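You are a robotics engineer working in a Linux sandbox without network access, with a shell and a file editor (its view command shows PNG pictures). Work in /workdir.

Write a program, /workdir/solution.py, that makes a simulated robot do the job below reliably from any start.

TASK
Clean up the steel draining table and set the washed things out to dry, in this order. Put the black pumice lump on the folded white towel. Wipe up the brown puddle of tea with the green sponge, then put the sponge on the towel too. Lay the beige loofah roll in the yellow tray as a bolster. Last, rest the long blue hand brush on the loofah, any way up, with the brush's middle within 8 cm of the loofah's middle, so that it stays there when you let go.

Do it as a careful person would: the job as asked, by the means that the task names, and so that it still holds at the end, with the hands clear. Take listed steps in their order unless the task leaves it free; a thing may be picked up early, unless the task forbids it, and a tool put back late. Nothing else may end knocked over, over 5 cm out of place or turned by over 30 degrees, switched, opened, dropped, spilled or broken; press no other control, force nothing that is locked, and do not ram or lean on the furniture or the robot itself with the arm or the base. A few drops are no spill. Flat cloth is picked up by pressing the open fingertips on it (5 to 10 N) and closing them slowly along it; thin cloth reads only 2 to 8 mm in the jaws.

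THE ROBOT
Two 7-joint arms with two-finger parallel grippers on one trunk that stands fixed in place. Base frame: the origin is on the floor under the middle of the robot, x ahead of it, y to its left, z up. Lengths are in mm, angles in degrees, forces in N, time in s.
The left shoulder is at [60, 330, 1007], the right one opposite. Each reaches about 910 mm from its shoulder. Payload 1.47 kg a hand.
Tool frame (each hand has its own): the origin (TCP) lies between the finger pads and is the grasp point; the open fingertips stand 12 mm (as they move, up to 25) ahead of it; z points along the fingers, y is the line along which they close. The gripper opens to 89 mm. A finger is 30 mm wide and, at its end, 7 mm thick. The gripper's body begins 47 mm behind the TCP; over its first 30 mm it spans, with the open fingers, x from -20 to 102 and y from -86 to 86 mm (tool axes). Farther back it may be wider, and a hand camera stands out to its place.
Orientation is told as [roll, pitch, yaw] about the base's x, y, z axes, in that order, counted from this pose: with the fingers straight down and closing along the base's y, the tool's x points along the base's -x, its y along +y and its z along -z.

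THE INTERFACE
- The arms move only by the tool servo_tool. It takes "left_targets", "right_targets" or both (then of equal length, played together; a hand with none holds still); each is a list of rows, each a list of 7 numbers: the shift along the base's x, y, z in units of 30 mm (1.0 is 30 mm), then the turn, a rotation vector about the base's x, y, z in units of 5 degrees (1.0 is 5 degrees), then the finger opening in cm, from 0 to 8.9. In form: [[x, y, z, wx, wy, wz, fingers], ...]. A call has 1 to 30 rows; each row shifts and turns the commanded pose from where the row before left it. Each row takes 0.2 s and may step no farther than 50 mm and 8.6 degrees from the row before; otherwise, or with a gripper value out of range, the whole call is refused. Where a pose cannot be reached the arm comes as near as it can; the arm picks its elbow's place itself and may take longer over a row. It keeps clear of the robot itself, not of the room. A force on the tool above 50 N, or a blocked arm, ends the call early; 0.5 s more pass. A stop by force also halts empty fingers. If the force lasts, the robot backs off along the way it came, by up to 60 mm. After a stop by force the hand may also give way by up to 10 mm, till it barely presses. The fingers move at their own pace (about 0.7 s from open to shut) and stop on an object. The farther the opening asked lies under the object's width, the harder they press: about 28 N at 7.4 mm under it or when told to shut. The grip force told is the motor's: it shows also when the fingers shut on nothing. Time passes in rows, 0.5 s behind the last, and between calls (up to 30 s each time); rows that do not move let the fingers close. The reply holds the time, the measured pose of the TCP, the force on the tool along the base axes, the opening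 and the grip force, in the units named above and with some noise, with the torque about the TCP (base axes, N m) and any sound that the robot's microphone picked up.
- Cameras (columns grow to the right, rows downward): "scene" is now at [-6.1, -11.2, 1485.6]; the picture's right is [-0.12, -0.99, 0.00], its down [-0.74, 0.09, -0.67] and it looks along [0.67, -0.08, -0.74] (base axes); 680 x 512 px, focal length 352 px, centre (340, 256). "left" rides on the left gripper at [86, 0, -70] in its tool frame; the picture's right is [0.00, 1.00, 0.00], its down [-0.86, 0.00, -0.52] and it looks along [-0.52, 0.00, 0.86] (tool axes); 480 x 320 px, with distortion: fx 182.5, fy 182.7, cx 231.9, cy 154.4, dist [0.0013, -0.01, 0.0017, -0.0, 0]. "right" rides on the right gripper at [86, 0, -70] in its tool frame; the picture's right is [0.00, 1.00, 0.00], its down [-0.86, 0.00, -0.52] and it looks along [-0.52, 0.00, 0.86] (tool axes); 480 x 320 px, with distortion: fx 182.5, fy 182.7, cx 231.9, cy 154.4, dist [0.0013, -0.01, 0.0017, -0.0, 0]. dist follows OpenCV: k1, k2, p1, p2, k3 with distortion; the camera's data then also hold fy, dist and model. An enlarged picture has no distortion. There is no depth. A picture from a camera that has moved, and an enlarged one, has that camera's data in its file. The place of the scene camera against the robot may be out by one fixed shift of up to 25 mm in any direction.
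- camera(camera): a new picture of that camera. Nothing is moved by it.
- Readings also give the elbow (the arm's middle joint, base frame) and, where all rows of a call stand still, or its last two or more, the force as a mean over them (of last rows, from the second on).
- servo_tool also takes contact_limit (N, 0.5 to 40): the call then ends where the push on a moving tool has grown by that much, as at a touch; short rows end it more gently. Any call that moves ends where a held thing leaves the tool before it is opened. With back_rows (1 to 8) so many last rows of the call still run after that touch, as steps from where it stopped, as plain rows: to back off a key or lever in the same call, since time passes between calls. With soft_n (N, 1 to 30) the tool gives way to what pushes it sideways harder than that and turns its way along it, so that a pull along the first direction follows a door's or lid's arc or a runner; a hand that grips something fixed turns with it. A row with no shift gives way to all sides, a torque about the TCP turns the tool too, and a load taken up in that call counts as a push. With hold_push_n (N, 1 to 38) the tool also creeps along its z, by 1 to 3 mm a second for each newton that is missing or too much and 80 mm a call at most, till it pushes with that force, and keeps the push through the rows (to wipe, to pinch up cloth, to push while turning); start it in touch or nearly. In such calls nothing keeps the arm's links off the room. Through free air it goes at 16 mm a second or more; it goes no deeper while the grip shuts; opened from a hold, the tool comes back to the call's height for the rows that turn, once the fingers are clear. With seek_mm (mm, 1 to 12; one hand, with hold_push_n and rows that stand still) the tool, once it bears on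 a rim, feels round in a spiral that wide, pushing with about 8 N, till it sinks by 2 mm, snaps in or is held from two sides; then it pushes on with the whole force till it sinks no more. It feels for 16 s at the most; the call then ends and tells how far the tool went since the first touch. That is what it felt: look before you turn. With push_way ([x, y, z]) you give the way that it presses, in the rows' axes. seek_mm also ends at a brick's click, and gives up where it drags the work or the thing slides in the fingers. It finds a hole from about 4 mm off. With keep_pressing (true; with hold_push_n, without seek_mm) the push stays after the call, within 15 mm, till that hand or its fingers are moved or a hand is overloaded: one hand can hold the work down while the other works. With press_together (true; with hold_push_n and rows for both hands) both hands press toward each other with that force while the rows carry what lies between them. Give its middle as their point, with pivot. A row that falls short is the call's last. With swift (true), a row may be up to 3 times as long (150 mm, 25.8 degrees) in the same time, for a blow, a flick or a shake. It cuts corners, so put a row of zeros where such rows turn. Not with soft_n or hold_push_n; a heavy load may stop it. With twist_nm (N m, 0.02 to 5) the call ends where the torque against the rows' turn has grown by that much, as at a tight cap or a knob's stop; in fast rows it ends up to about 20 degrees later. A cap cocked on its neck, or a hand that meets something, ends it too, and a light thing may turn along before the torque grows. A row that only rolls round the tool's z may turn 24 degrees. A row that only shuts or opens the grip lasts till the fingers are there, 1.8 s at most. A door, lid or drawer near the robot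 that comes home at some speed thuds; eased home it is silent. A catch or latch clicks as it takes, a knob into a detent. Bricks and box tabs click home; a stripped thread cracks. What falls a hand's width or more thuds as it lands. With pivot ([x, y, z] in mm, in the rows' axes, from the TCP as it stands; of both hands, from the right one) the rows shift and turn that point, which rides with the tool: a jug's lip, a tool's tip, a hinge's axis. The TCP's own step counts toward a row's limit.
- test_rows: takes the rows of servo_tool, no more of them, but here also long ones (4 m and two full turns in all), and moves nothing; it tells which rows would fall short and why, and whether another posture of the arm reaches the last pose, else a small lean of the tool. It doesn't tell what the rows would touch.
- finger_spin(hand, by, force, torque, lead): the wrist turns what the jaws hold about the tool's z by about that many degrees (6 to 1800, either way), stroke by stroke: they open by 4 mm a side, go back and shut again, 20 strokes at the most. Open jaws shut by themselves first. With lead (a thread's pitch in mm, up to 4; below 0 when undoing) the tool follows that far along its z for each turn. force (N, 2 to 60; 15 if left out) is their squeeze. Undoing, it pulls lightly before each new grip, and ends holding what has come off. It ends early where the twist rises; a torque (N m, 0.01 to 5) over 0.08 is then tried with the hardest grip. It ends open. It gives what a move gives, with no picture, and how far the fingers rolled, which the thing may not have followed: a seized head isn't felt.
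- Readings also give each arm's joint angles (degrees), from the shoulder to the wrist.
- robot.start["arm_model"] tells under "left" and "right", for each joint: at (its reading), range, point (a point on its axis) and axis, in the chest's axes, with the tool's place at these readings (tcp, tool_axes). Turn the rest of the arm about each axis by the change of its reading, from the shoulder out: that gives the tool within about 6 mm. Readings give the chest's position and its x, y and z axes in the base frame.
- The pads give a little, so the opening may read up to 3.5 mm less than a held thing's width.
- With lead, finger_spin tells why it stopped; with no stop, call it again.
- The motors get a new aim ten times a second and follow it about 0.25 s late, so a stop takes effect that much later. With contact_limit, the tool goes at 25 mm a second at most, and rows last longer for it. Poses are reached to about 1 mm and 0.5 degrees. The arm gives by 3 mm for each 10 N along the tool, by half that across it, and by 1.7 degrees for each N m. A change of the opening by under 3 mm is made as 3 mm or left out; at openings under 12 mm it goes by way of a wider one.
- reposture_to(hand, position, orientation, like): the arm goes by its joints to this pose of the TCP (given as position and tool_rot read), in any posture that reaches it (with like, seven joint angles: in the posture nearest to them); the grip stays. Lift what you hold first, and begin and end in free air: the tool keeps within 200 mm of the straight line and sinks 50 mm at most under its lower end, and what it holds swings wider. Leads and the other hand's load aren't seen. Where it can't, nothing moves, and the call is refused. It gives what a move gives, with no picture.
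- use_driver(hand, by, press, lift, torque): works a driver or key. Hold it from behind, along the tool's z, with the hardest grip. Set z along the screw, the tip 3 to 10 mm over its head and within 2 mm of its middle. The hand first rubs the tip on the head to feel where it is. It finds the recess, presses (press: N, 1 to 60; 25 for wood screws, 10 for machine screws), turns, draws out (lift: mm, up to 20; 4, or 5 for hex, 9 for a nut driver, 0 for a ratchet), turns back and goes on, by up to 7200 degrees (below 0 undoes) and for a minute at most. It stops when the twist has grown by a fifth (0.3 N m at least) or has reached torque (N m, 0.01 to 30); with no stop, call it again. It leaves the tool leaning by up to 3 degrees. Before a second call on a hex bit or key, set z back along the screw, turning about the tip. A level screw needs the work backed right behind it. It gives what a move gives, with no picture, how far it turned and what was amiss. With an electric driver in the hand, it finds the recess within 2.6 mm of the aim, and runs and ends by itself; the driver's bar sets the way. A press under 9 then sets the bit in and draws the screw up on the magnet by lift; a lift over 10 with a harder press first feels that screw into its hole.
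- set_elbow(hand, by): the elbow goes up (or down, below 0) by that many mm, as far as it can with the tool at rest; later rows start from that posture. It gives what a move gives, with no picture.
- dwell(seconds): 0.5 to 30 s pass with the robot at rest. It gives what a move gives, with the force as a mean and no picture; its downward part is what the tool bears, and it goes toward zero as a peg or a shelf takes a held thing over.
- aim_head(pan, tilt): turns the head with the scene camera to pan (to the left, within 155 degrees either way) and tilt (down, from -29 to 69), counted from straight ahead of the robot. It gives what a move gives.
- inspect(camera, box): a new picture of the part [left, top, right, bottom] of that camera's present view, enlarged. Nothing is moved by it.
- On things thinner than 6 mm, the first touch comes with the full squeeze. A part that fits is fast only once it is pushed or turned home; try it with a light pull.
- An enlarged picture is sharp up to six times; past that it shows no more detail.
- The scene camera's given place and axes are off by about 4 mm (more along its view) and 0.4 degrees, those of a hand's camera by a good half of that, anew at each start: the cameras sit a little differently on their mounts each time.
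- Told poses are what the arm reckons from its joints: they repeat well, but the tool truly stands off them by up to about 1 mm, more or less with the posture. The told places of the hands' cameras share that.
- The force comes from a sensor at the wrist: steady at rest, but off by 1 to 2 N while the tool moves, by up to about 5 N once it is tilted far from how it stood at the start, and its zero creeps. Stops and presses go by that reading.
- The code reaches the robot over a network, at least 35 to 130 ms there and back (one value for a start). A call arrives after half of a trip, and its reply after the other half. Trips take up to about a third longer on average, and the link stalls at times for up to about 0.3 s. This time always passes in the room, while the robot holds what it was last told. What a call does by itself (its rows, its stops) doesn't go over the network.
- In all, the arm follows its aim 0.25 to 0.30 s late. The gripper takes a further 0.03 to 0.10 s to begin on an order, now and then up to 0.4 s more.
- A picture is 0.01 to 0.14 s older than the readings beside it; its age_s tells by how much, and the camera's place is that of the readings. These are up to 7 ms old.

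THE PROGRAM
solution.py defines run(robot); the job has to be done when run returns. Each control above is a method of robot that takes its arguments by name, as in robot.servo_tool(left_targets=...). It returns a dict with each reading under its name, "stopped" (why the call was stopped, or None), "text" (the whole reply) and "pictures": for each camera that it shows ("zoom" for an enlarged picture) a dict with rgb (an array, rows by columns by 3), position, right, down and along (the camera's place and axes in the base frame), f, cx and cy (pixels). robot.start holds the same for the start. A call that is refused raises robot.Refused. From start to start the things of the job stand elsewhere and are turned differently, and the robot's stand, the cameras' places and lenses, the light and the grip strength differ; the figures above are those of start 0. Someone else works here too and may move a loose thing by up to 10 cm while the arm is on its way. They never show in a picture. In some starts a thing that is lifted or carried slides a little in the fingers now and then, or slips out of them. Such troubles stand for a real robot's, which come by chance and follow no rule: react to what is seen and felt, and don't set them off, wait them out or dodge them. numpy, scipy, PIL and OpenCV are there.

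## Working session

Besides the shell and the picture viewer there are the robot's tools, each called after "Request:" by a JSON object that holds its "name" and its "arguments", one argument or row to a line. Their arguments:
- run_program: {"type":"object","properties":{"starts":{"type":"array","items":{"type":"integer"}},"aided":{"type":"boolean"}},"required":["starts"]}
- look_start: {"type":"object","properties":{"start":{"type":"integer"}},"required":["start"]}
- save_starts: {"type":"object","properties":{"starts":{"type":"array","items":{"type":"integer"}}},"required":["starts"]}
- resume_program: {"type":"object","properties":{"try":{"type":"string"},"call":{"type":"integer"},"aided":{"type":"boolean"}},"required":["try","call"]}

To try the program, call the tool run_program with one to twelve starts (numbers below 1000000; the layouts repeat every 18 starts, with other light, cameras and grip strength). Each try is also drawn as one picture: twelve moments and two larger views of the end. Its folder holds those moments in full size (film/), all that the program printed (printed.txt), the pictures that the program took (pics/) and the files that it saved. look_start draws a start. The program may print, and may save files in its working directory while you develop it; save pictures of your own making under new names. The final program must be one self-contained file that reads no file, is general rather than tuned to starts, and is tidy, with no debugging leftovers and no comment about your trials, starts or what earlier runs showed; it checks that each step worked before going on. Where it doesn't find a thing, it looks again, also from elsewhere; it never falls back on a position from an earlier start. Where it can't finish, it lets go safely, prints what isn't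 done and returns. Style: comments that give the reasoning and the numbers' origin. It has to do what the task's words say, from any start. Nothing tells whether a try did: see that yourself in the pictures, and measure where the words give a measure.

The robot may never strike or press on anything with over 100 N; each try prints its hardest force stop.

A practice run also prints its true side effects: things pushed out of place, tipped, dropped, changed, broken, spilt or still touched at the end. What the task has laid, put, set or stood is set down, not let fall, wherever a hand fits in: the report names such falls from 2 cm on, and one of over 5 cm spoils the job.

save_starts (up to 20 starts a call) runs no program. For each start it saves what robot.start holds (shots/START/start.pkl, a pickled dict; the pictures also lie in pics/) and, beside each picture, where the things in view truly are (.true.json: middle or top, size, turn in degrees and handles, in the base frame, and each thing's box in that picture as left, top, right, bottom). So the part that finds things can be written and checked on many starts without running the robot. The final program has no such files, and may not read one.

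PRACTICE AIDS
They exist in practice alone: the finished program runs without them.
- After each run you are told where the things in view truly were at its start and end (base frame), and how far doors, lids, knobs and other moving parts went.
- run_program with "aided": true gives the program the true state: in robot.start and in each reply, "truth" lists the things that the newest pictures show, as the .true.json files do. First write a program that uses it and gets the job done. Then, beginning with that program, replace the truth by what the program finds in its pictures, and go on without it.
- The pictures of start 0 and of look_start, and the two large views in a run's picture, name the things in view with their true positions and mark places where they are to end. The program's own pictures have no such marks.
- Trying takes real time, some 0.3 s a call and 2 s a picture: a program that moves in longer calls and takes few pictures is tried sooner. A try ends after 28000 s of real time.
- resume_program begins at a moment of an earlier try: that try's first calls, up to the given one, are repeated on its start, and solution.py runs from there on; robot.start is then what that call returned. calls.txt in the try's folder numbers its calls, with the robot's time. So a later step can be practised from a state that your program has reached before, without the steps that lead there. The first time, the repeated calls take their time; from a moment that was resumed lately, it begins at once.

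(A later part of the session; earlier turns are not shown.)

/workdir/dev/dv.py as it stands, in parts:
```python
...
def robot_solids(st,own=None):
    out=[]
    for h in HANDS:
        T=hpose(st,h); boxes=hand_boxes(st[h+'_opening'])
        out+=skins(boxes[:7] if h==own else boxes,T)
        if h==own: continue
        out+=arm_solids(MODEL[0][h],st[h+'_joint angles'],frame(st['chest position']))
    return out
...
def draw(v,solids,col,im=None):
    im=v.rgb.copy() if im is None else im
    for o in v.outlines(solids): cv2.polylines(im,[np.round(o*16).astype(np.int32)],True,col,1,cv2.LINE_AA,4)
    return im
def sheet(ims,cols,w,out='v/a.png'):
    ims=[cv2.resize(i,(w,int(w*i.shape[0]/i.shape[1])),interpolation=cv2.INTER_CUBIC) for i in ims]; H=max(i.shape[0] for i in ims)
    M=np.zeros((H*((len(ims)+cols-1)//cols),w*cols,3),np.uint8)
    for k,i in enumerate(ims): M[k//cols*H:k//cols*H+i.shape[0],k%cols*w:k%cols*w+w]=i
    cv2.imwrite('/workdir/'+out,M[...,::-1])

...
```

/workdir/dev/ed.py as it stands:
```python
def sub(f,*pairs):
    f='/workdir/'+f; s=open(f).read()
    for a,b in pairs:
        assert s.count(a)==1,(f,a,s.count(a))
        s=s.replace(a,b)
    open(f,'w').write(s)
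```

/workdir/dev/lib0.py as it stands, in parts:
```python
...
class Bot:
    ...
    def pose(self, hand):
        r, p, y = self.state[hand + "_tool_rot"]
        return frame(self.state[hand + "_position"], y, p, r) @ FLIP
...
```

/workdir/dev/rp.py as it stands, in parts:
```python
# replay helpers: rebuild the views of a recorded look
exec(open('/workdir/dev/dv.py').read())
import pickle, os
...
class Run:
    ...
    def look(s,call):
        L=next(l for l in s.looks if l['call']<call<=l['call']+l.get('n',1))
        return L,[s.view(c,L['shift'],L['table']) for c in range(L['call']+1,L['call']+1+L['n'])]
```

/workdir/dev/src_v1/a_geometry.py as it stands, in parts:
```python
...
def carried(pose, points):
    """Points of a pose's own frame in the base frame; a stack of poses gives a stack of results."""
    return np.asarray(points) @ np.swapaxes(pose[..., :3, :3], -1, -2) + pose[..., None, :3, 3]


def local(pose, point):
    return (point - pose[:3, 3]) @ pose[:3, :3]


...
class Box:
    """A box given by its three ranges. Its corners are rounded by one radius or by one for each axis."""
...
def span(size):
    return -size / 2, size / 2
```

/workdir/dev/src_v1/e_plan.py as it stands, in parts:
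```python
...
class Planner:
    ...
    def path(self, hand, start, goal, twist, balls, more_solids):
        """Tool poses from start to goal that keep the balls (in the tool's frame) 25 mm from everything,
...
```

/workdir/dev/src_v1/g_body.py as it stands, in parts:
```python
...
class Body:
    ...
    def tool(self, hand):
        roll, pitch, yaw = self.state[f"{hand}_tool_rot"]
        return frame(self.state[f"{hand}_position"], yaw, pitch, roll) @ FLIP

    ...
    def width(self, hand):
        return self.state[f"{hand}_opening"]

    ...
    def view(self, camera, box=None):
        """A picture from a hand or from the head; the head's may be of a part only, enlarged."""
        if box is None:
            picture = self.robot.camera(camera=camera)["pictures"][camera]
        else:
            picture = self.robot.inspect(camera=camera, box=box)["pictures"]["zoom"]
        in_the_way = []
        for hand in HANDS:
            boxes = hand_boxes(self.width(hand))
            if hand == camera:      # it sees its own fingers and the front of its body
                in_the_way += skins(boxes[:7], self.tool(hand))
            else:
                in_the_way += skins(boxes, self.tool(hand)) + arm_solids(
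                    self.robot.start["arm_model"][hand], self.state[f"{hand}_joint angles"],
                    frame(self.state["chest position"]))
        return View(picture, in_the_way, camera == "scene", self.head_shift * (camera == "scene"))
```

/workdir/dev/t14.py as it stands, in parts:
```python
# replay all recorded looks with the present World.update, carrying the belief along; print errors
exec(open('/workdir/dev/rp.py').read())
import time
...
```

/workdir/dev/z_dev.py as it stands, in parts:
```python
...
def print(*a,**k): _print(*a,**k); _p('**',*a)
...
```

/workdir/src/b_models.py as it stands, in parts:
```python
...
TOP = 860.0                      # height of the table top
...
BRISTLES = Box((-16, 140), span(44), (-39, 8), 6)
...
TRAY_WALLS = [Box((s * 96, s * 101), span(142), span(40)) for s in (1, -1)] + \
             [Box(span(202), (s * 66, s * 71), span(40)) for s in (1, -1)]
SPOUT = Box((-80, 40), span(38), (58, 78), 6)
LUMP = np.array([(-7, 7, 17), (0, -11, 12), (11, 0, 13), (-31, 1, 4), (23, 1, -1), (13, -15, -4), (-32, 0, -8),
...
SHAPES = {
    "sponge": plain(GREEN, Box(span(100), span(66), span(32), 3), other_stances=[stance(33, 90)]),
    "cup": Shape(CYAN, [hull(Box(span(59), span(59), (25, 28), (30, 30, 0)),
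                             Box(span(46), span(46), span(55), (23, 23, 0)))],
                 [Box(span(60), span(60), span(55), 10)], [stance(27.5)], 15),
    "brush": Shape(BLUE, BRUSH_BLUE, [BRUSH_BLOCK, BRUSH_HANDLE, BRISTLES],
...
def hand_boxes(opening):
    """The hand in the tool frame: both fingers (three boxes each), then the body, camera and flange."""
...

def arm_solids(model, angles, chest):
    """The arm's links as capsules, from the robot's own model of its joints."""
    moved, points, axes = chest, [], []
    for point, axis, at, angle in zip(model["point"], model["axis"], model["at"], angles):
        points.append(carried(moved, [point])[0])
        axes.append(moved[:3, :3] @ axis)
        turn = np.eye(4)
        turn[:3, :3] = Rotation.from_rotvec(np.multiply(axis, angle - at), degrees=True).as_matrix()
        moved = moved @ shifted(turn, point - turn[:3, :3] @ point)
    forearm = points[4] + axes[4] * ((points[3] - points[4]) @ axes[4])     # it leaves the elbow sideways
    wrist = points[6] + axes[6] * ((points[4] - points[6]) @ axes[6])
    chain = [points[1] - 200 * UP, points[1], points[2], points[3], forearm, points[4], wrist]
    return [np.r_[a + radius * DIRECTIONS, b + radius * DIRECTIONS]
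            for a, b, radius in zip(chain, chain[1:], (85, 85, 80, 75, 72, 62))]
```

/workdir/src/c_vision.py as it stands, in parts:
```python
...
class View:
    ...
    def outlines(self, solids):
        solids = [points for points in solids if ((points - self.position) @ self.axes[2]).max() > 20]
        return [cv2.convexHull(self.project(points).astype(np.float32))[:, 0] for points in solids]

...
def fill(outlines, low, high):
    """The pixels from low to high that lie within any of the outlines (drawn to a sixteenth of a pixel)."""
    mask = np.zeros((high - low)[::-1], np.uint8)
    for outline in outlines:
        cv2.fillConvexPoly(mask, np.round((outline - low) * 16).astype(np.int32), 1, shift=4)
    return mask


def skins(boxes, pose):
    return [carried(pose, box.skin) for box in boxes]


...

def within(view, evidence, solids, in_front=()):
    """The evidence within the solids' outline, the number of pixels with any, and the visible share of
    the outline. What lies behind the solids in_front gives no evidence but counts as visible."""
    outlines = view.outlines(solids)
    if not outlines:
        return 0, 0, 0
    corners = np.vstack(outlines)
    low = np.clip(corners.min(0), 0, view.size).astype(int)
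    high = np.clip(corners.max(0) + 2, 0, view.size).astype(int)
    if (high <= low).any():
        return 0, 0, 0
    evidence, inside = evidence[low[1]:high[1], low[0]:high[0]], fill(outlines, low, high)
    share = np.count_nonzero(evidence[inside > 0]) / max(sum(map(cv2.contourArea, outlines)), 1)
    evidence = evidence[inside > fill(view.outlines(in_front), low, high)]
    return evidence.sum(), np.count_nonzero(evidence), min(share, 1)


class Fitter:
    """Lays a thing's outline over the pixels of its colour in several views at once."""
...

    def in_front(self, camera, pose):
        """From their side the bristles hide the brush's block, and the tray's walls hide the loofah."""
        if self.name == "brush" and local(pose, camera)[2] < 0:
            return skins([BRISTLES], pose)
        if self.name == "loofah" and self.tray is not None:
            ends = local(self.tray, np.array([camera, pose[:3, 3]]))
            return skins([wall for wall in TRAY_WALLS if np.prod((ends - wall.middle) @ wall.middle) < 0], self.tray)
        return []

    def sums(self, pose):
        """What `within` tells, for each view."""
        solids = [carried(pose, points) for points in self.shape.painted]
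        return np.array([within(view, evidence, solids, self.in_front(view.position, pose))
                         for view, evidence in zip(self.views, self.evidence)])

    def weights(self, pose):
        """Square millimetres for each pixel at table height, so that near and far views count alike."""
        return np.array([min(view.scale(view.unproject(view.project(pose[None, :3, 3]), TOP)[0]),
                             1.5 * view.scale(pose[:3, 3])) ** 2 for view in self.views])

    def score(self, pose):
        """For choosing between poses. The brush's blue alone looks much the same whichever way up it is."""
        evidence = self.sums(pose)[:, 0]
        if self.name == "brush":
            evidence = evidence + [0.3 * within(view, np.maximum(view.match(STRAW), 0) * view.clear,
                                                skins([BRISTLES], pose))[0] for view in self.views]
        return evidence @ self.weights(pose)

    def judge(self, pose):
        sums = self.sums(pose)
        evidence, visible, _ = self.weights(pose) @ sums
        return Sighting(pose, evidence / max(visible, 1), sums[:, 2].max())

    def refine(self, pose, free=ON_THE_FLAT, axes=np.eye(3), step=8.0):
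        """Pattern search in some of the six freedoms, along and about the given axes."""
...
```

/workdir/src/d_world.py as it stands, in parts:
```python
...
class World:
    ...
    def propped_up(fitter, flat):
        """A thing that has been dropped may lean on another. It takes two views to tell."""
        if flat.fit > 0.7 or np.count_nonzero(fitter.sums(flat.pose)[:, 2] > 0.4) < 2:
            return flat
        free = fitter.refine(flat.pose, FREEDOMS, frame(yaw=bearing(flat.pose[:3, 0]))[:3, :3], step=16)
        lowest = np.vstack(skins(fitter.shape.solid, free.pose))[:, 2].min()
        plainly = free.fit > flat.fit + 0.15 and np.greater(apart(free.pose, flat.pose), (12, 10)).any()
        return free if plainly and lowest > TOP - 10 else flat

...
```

View /workdir/v/a.png

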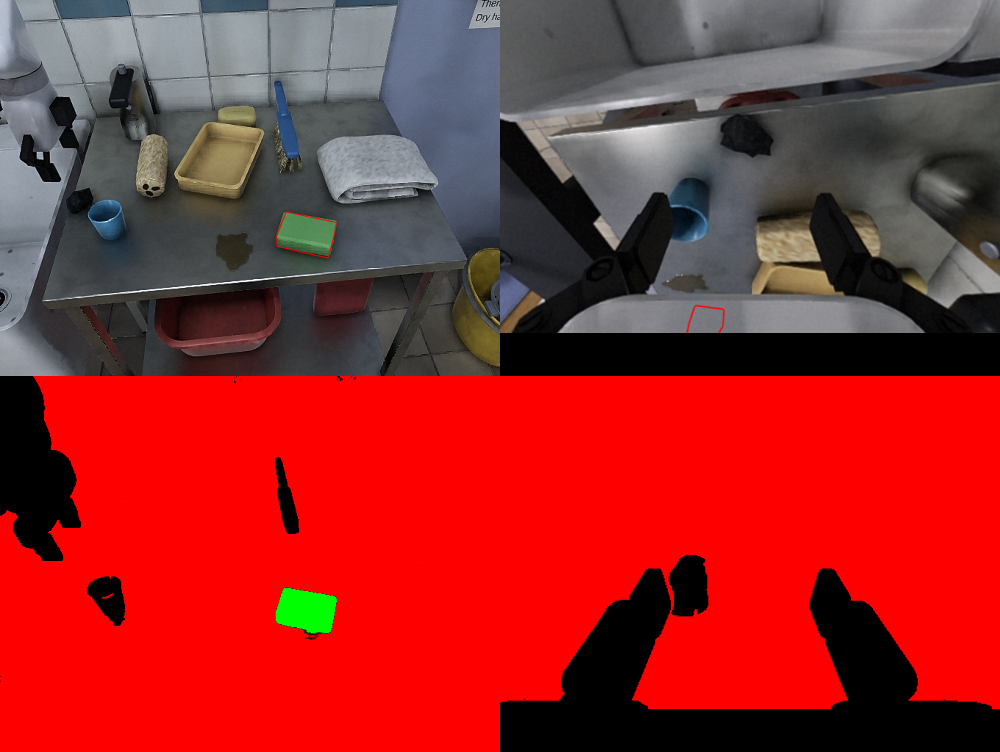

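```bash
cd /workdir && cat > /tmp/ed2.py <<'EOF'
import sys; sys.path.insert(0,'/workdir/dev')
from ed import sub
sub('src/b_models.py',
('''def arm_solids(''','''def before_own_camera(opening):
    """What a hand's camera sees of the hand: the fingers and the front edge of the body."""
    return hand_boxes(opening)[:6] + [Box((0, 38), span(104), (-70, -47))]


def arm_solids('''),
('''SPOUT = Box(''','''LOOFAH_ENDS = [Box((s * 70, s * 75), span(59), span(59), (0, 30, 30)) for s in (1, -1)]
SPOUT = Box('''))
sub('src/g_body.py',
('''            boxes = hand_boxes(self.width(hand))
            if hand == camera:      # it sees its own fingers and the front of its body
                in_the_way += skins(boxes[:7], self.tool(hand))
            else:
                in_the_way += skins(boxes, self.tool(hand)) + arm_solids(
''','''            if hand == camera:
                in_the_way += skins(before_own_camera(self.width(hand)), self.tool(hand))
            else:
                in_the_way += skins(hand_boxes(self.width(hand)), self.tool(hand)) + arm_solids(
'''))
sub('dev/dv.py',("skins(boxes[:7] if h==own else boxes,T)","skins(before_own_camera(st[h+'_opening']) if h==own else boxes,T)"))
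sub('src/c_vision.py',
('''def within(view, evidence, solids, in_front=()):
    """The evidence within the solids' outline, the number of pixels with any, and the visible share of
    the outline. What lies behind the solids in_front gives no evidence but counts as visible."""''',
'''def within(view, evidence, solids, excused=()):
    """The evidence within the solids' outline, the number of pixels with any, and the visible share of
    the outline. Within the outline of the excused solids, a wrong colour does not count."""'''),
('''    evidence = evidence[inside > fill(view.outlines(in_front), low, high)]
''','''    evidence = evidence[inside > fill(view.outlines(excused), low, high) * (evidence < 0)]
'''),
('''    def in_front(self, camera, pose):
        """From their side the bristles hide the brush's block, and the tray's walls hide the loofah."""
        if self.name == "brush" and local(pose, camera)[2] < 0:
            return skins([BRISTLES], pose)
        if self.name == "loofah" and self.tray is not None:
            ends = local(self.tray, np.array([camera, pose[:3, 3]]))
            return skins([wall for wall in TRAY_WALLS if np.prod((ends - wall.middle) @ wall.middle) < 0], self.tray)
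        return []
''','''    def excused(self, camera, pose):
        """Where a camera may see other colours within the outline: the brush's bristles in front of its
        block, the dark holes in the loofah's end, and the walls of the tray in front of the loofah."""
        def between(boxes, holder):
            ends = local(holder, np.array([camera, pose[:3, 3]]))
            return skins([box for box in boxes if np.prod((ends - box.middle) @ box.middle) < 0], holder)

        if self.name == "brush" and local(pose, camera)[2] < 0:
            return skins([BRISTLES], pose)
        if self.name == "loofah":
            return between(LOOFAH_ENDS, pose) + ([] if self.tray is None else between(TRAY_WALLS, self.tray))
        return []
'''),
('self.in_front(view.position, pose)','self.excused(view.position, pose)'))
sub('src/d_world.py',
('''        if flat.fit > 0.7 or np.count_nonzero(fitter.sums(flat.pose)[:, 2] > 0.4) < 2:
            return flat
''','''        def in_two_views(sighting):
            return np.count_nonzero(fitter.sums(sighting.pose)[:, 2] > 0.4) >= 2

        if flat.fit > 0.7 or not in_two_views(flat):
            return flat
'''),
('''return free if plainly and lowest > TOP - 10 else flat''','''return free if plainly and in_two_views(free) and lowest > TOP - 10 else flat'''))
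EOF
python3 /tmp/ed2.py && (python3 dev/t14.py 035_start0 > /tmp/a0.txt 2>&1 & python3 dev/t14.py 035_start5 140 300 > /tmp/a5.txt 2>&1; wait; python3 dev/t14.py 035_start13 95 300 > /tmp/a13.txt 2>&1; for f in 0 5 13; do sed -E 's/ (soa|dis|cup)[^ ]*//g' /tmp/a$f.txt; echo; done)
```

```text
9 1 spo bru tra tow loo pum(-5,-1,1|11) 0.9s
12 2 spo bru tra tow loo pum! 1.8s
15 2 spo bru tra tow loo pum! 1.4s
23 2 spo bru tra tow loo? pum#! 1.5s
30 2 spo bru tra tow loo? pum! 1.8s
34 2 spo bru? tra? tow? loo? pum! 1.6s
43 2 spo bru tra tow loo(5,0,-0|0) pum#! 1.7s
50 2 spo bru tra tow loo(5,0,-0|0) pum! 1.9s
53 2 spo! bru tra tow? loo(6,0,-0|0) pum?! 1.7s
71 1 spo#!(0,-0,9|0) bru tra tow? loo(6,0,-0|0) pum?! 0.8s
74 2 spo#!(-0,-0,8|-1) bru tra tow loo(6,0,-0|0) pum! 1.8s
81 2 spo!(2,-0,7|0) bru tra tow loo(6,0,-0|0) pum!(5,-2,4|4) 1.8s
85 2 spo!(2,-0,7|0) bru tra! tow loo! pum!(5,-2,4|4) 1.8s
93 2 spo!(2,-0,7|0) bru tra! tow loo#! pum!(5,-2,4|4) 1.8s
100 2 spo!(2,-0,7|0) bru tra! tow loo! pum!(5,-2,4|4) 2.1s
105 2 spo!(2,-0,7|0) bru! tra! tow? loo! pum!(5,-2,4|4) 2.3s
119 1 spo?!(2,-0,7|0) bru#!(7,2,0|-0) tra?! tow? loo?! pum?!(5,-2,4|4) 0.4s
131 2 spo!(2,-0,7|0) bru#!(7,-3,1|-0) tra! tow loo! pum!(5,-2,4|4) 1.0s
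142 2 spo!(2,-0,7|0) bru!(-3,-4,8|-1) tra! tow loo! pum!(5,-2,4|4) 2.3s
146 1 spo!(2,-0,7|0) bru!(-3,-4,8|-1) tra! tow loo! pum!(5,-2,4|4) 1.0s

146 2 spo(-3,6,5|-1) bru tra! tow loo! pum 1.4s
154 2 spo(-3,6,5|-0) bru!(3,9,0|0) tra! tow loo#! pum 2.0s
161 2 spo(-3,6,5|-0) bru!(3,9,0|0) tra! tow loo! pum 2.1s
168 2 spo(-3,6,5|-0) bru! tra! tow loo!(1,-2,-0|5) pum 2.3s
185 1 spo?(-6,4,5|0) bru#!(3,-3,-1|8) tra?! tow?(-7,3,0|-3) loo?!(1,-2,-0|5) pum?(-6,1,3|2) 0.4s
189 1 spo?(-8,6,4|0) bru#!(4,-3,-1|8) tra?! tow?(-9,3,0|-3) loo?!(1,-2,-0|5) pum?(-8,3,2|1) 0.4s
200 1 spo?(-8,6,4|0) bru#!(3,-3,-1|8) tra?! tow?(-8,2,0|-3) loo?!(1,-2,-0|5) pum?(-8,2,2|1) 0.4s
204 1 spo?(-9,5,5|-0) bru#!(4,-3,-1|8) tra?! tow?(-10,3,0|-3) loo?!(1,-2,-0|5) pum?(-9,2,3|1) 0.4s
215 1 spo?(-8,5,4|-0) bru#!(4,-3,-1|8) tra?! tow?(-9,2,0|-3) loo?!(1,-2,-0|5) pum?(-9,1,2|1) 0.4s
219 1 spo?(-10,5,5|-0) bru#!(3,-4,-1|8) tra?! tow?(-10,3,0|-3) loo?!(1,-2,-0|5) pum?(-10,1,3|1) 0.4s
230 1 spo?(-13,12,5|-2) bru#!(11,4,-1|-0) tra?! tow?(-14,9,0|-4) loo!(1,-2,-0|5) pum?(-15,6,3|0) 0.4s
242 2 spo(-3,7,5|1) bru#!(11,1,6|-0) tra! tow(-14,9,0|-4) loo!(1,-2,-0|5) pum(-15,6,3|0) 1.0s
245 2 spo bru#!(11,1,7|0) tra! tow(-14,9,0|-4) loo!(1,-2,-0|5) pum(-15,6,3|0) 0.9s
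256 2 spo bru!(7,2,7|-1) tra! tow(-14,9,0|-4) loo!(-1,-2,-0|5) pum(-3,6,3|-4) 2.3s
260 1 spo bru!(7,2,7|-1) tra! tow(-14,9,0|-4) loo!(-1,-2,-0|5) pum 1.0s

99 2 spo(-9,5,7|-0) bru tra(-5,3,0|2) tow(-8,2,0|-1) loo! pum 1.6s
107 2 spo(-9,6,7|-1) bru tra(-5,3,0|2) tow(-8,2,0|-1) loo#!(-1,-6,1|0) pum 1.7s
114 2 spo(-9,6,7|-1) bru tra! tow(-8,2,0|-1) loo! pum 1.9s
118 2 spo!(3,6,7|-0) bru tra! tow(-8,2,0|-1) loo! pum 2.1s
132 1 spo?!(3,6,7|-0) bru# tra! tow(-8,2,0|-1) loo! pum 0.5s
146 2 spo!(3,6,7|-0) bru#(-0,-0,6|-1) tra! tow(-8,2,0|-1) loo! pum 1.0s
157 2 spo!(3,6,7|-0) bru!(1,-37,5|0) tra! tow(-8,2,0|-1) loo!(-2,5,1|0) pum 2.5s
161 1 spo!(3,6,7|-0) bru(-2,-1,5|6) tra! tow(-8,2,0|-1) loo!(-2,5,1|0) pum 1.2s
```

```bash
cd /workdir && cat > /tmp/d1.py <<'EOF'
exec(open('/workdir/dev/rp.py').read())
r=Run('035_start13'); L,V=r.look(157)
P=L['poses']['brush']; print(L['truth']['brush'],P[:3,3]); F=Fitter('brush',V,L['poses']); a=F.judge(P); print(a.fit,a.seen,F.sums(P),F.weights(P),F.score(P))
b=F.refine(P); print(b.fit,b.seen,F.sums(b.pose),b.pose[:3,3],F.score(b.pose))
ims=[draw(v,[carried(b.pose,p) for p in SHAPES['brush'].painted],(0,255,0),draw(v,[carried(P,p) for p in SHAPES['brush'].painted],(255,0,0))) for v in V]+[np.dstack([np.clip(-e,0,1)*255,np.clip(e,0,1)*255,0*e]).astype(np.uint8) for e in F.evidence]
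sheet(ims,2,600)
EOF
python3 /tmp/d1.py
```

```text
([660.0, 64.0, 954.0], 93.0, 173) [659.95770593  52.52172183 958.7459017 ]
0.71298555623107 0.9951024183824939 [[1067.88354492 2065.            0.99510242]
 [2471.30029297 2673.            0.89090559]] [3.08462816 2.20608925] 12709.750436354121
0.8289515906608844 0.9954755986687654 [[1678.10595703 2130.            0.9954756 ]
 [2306.44189453 2637.            0.91657495]] [657.95770593  60.02172183 958.7459017 ] 14090.23968801261
```

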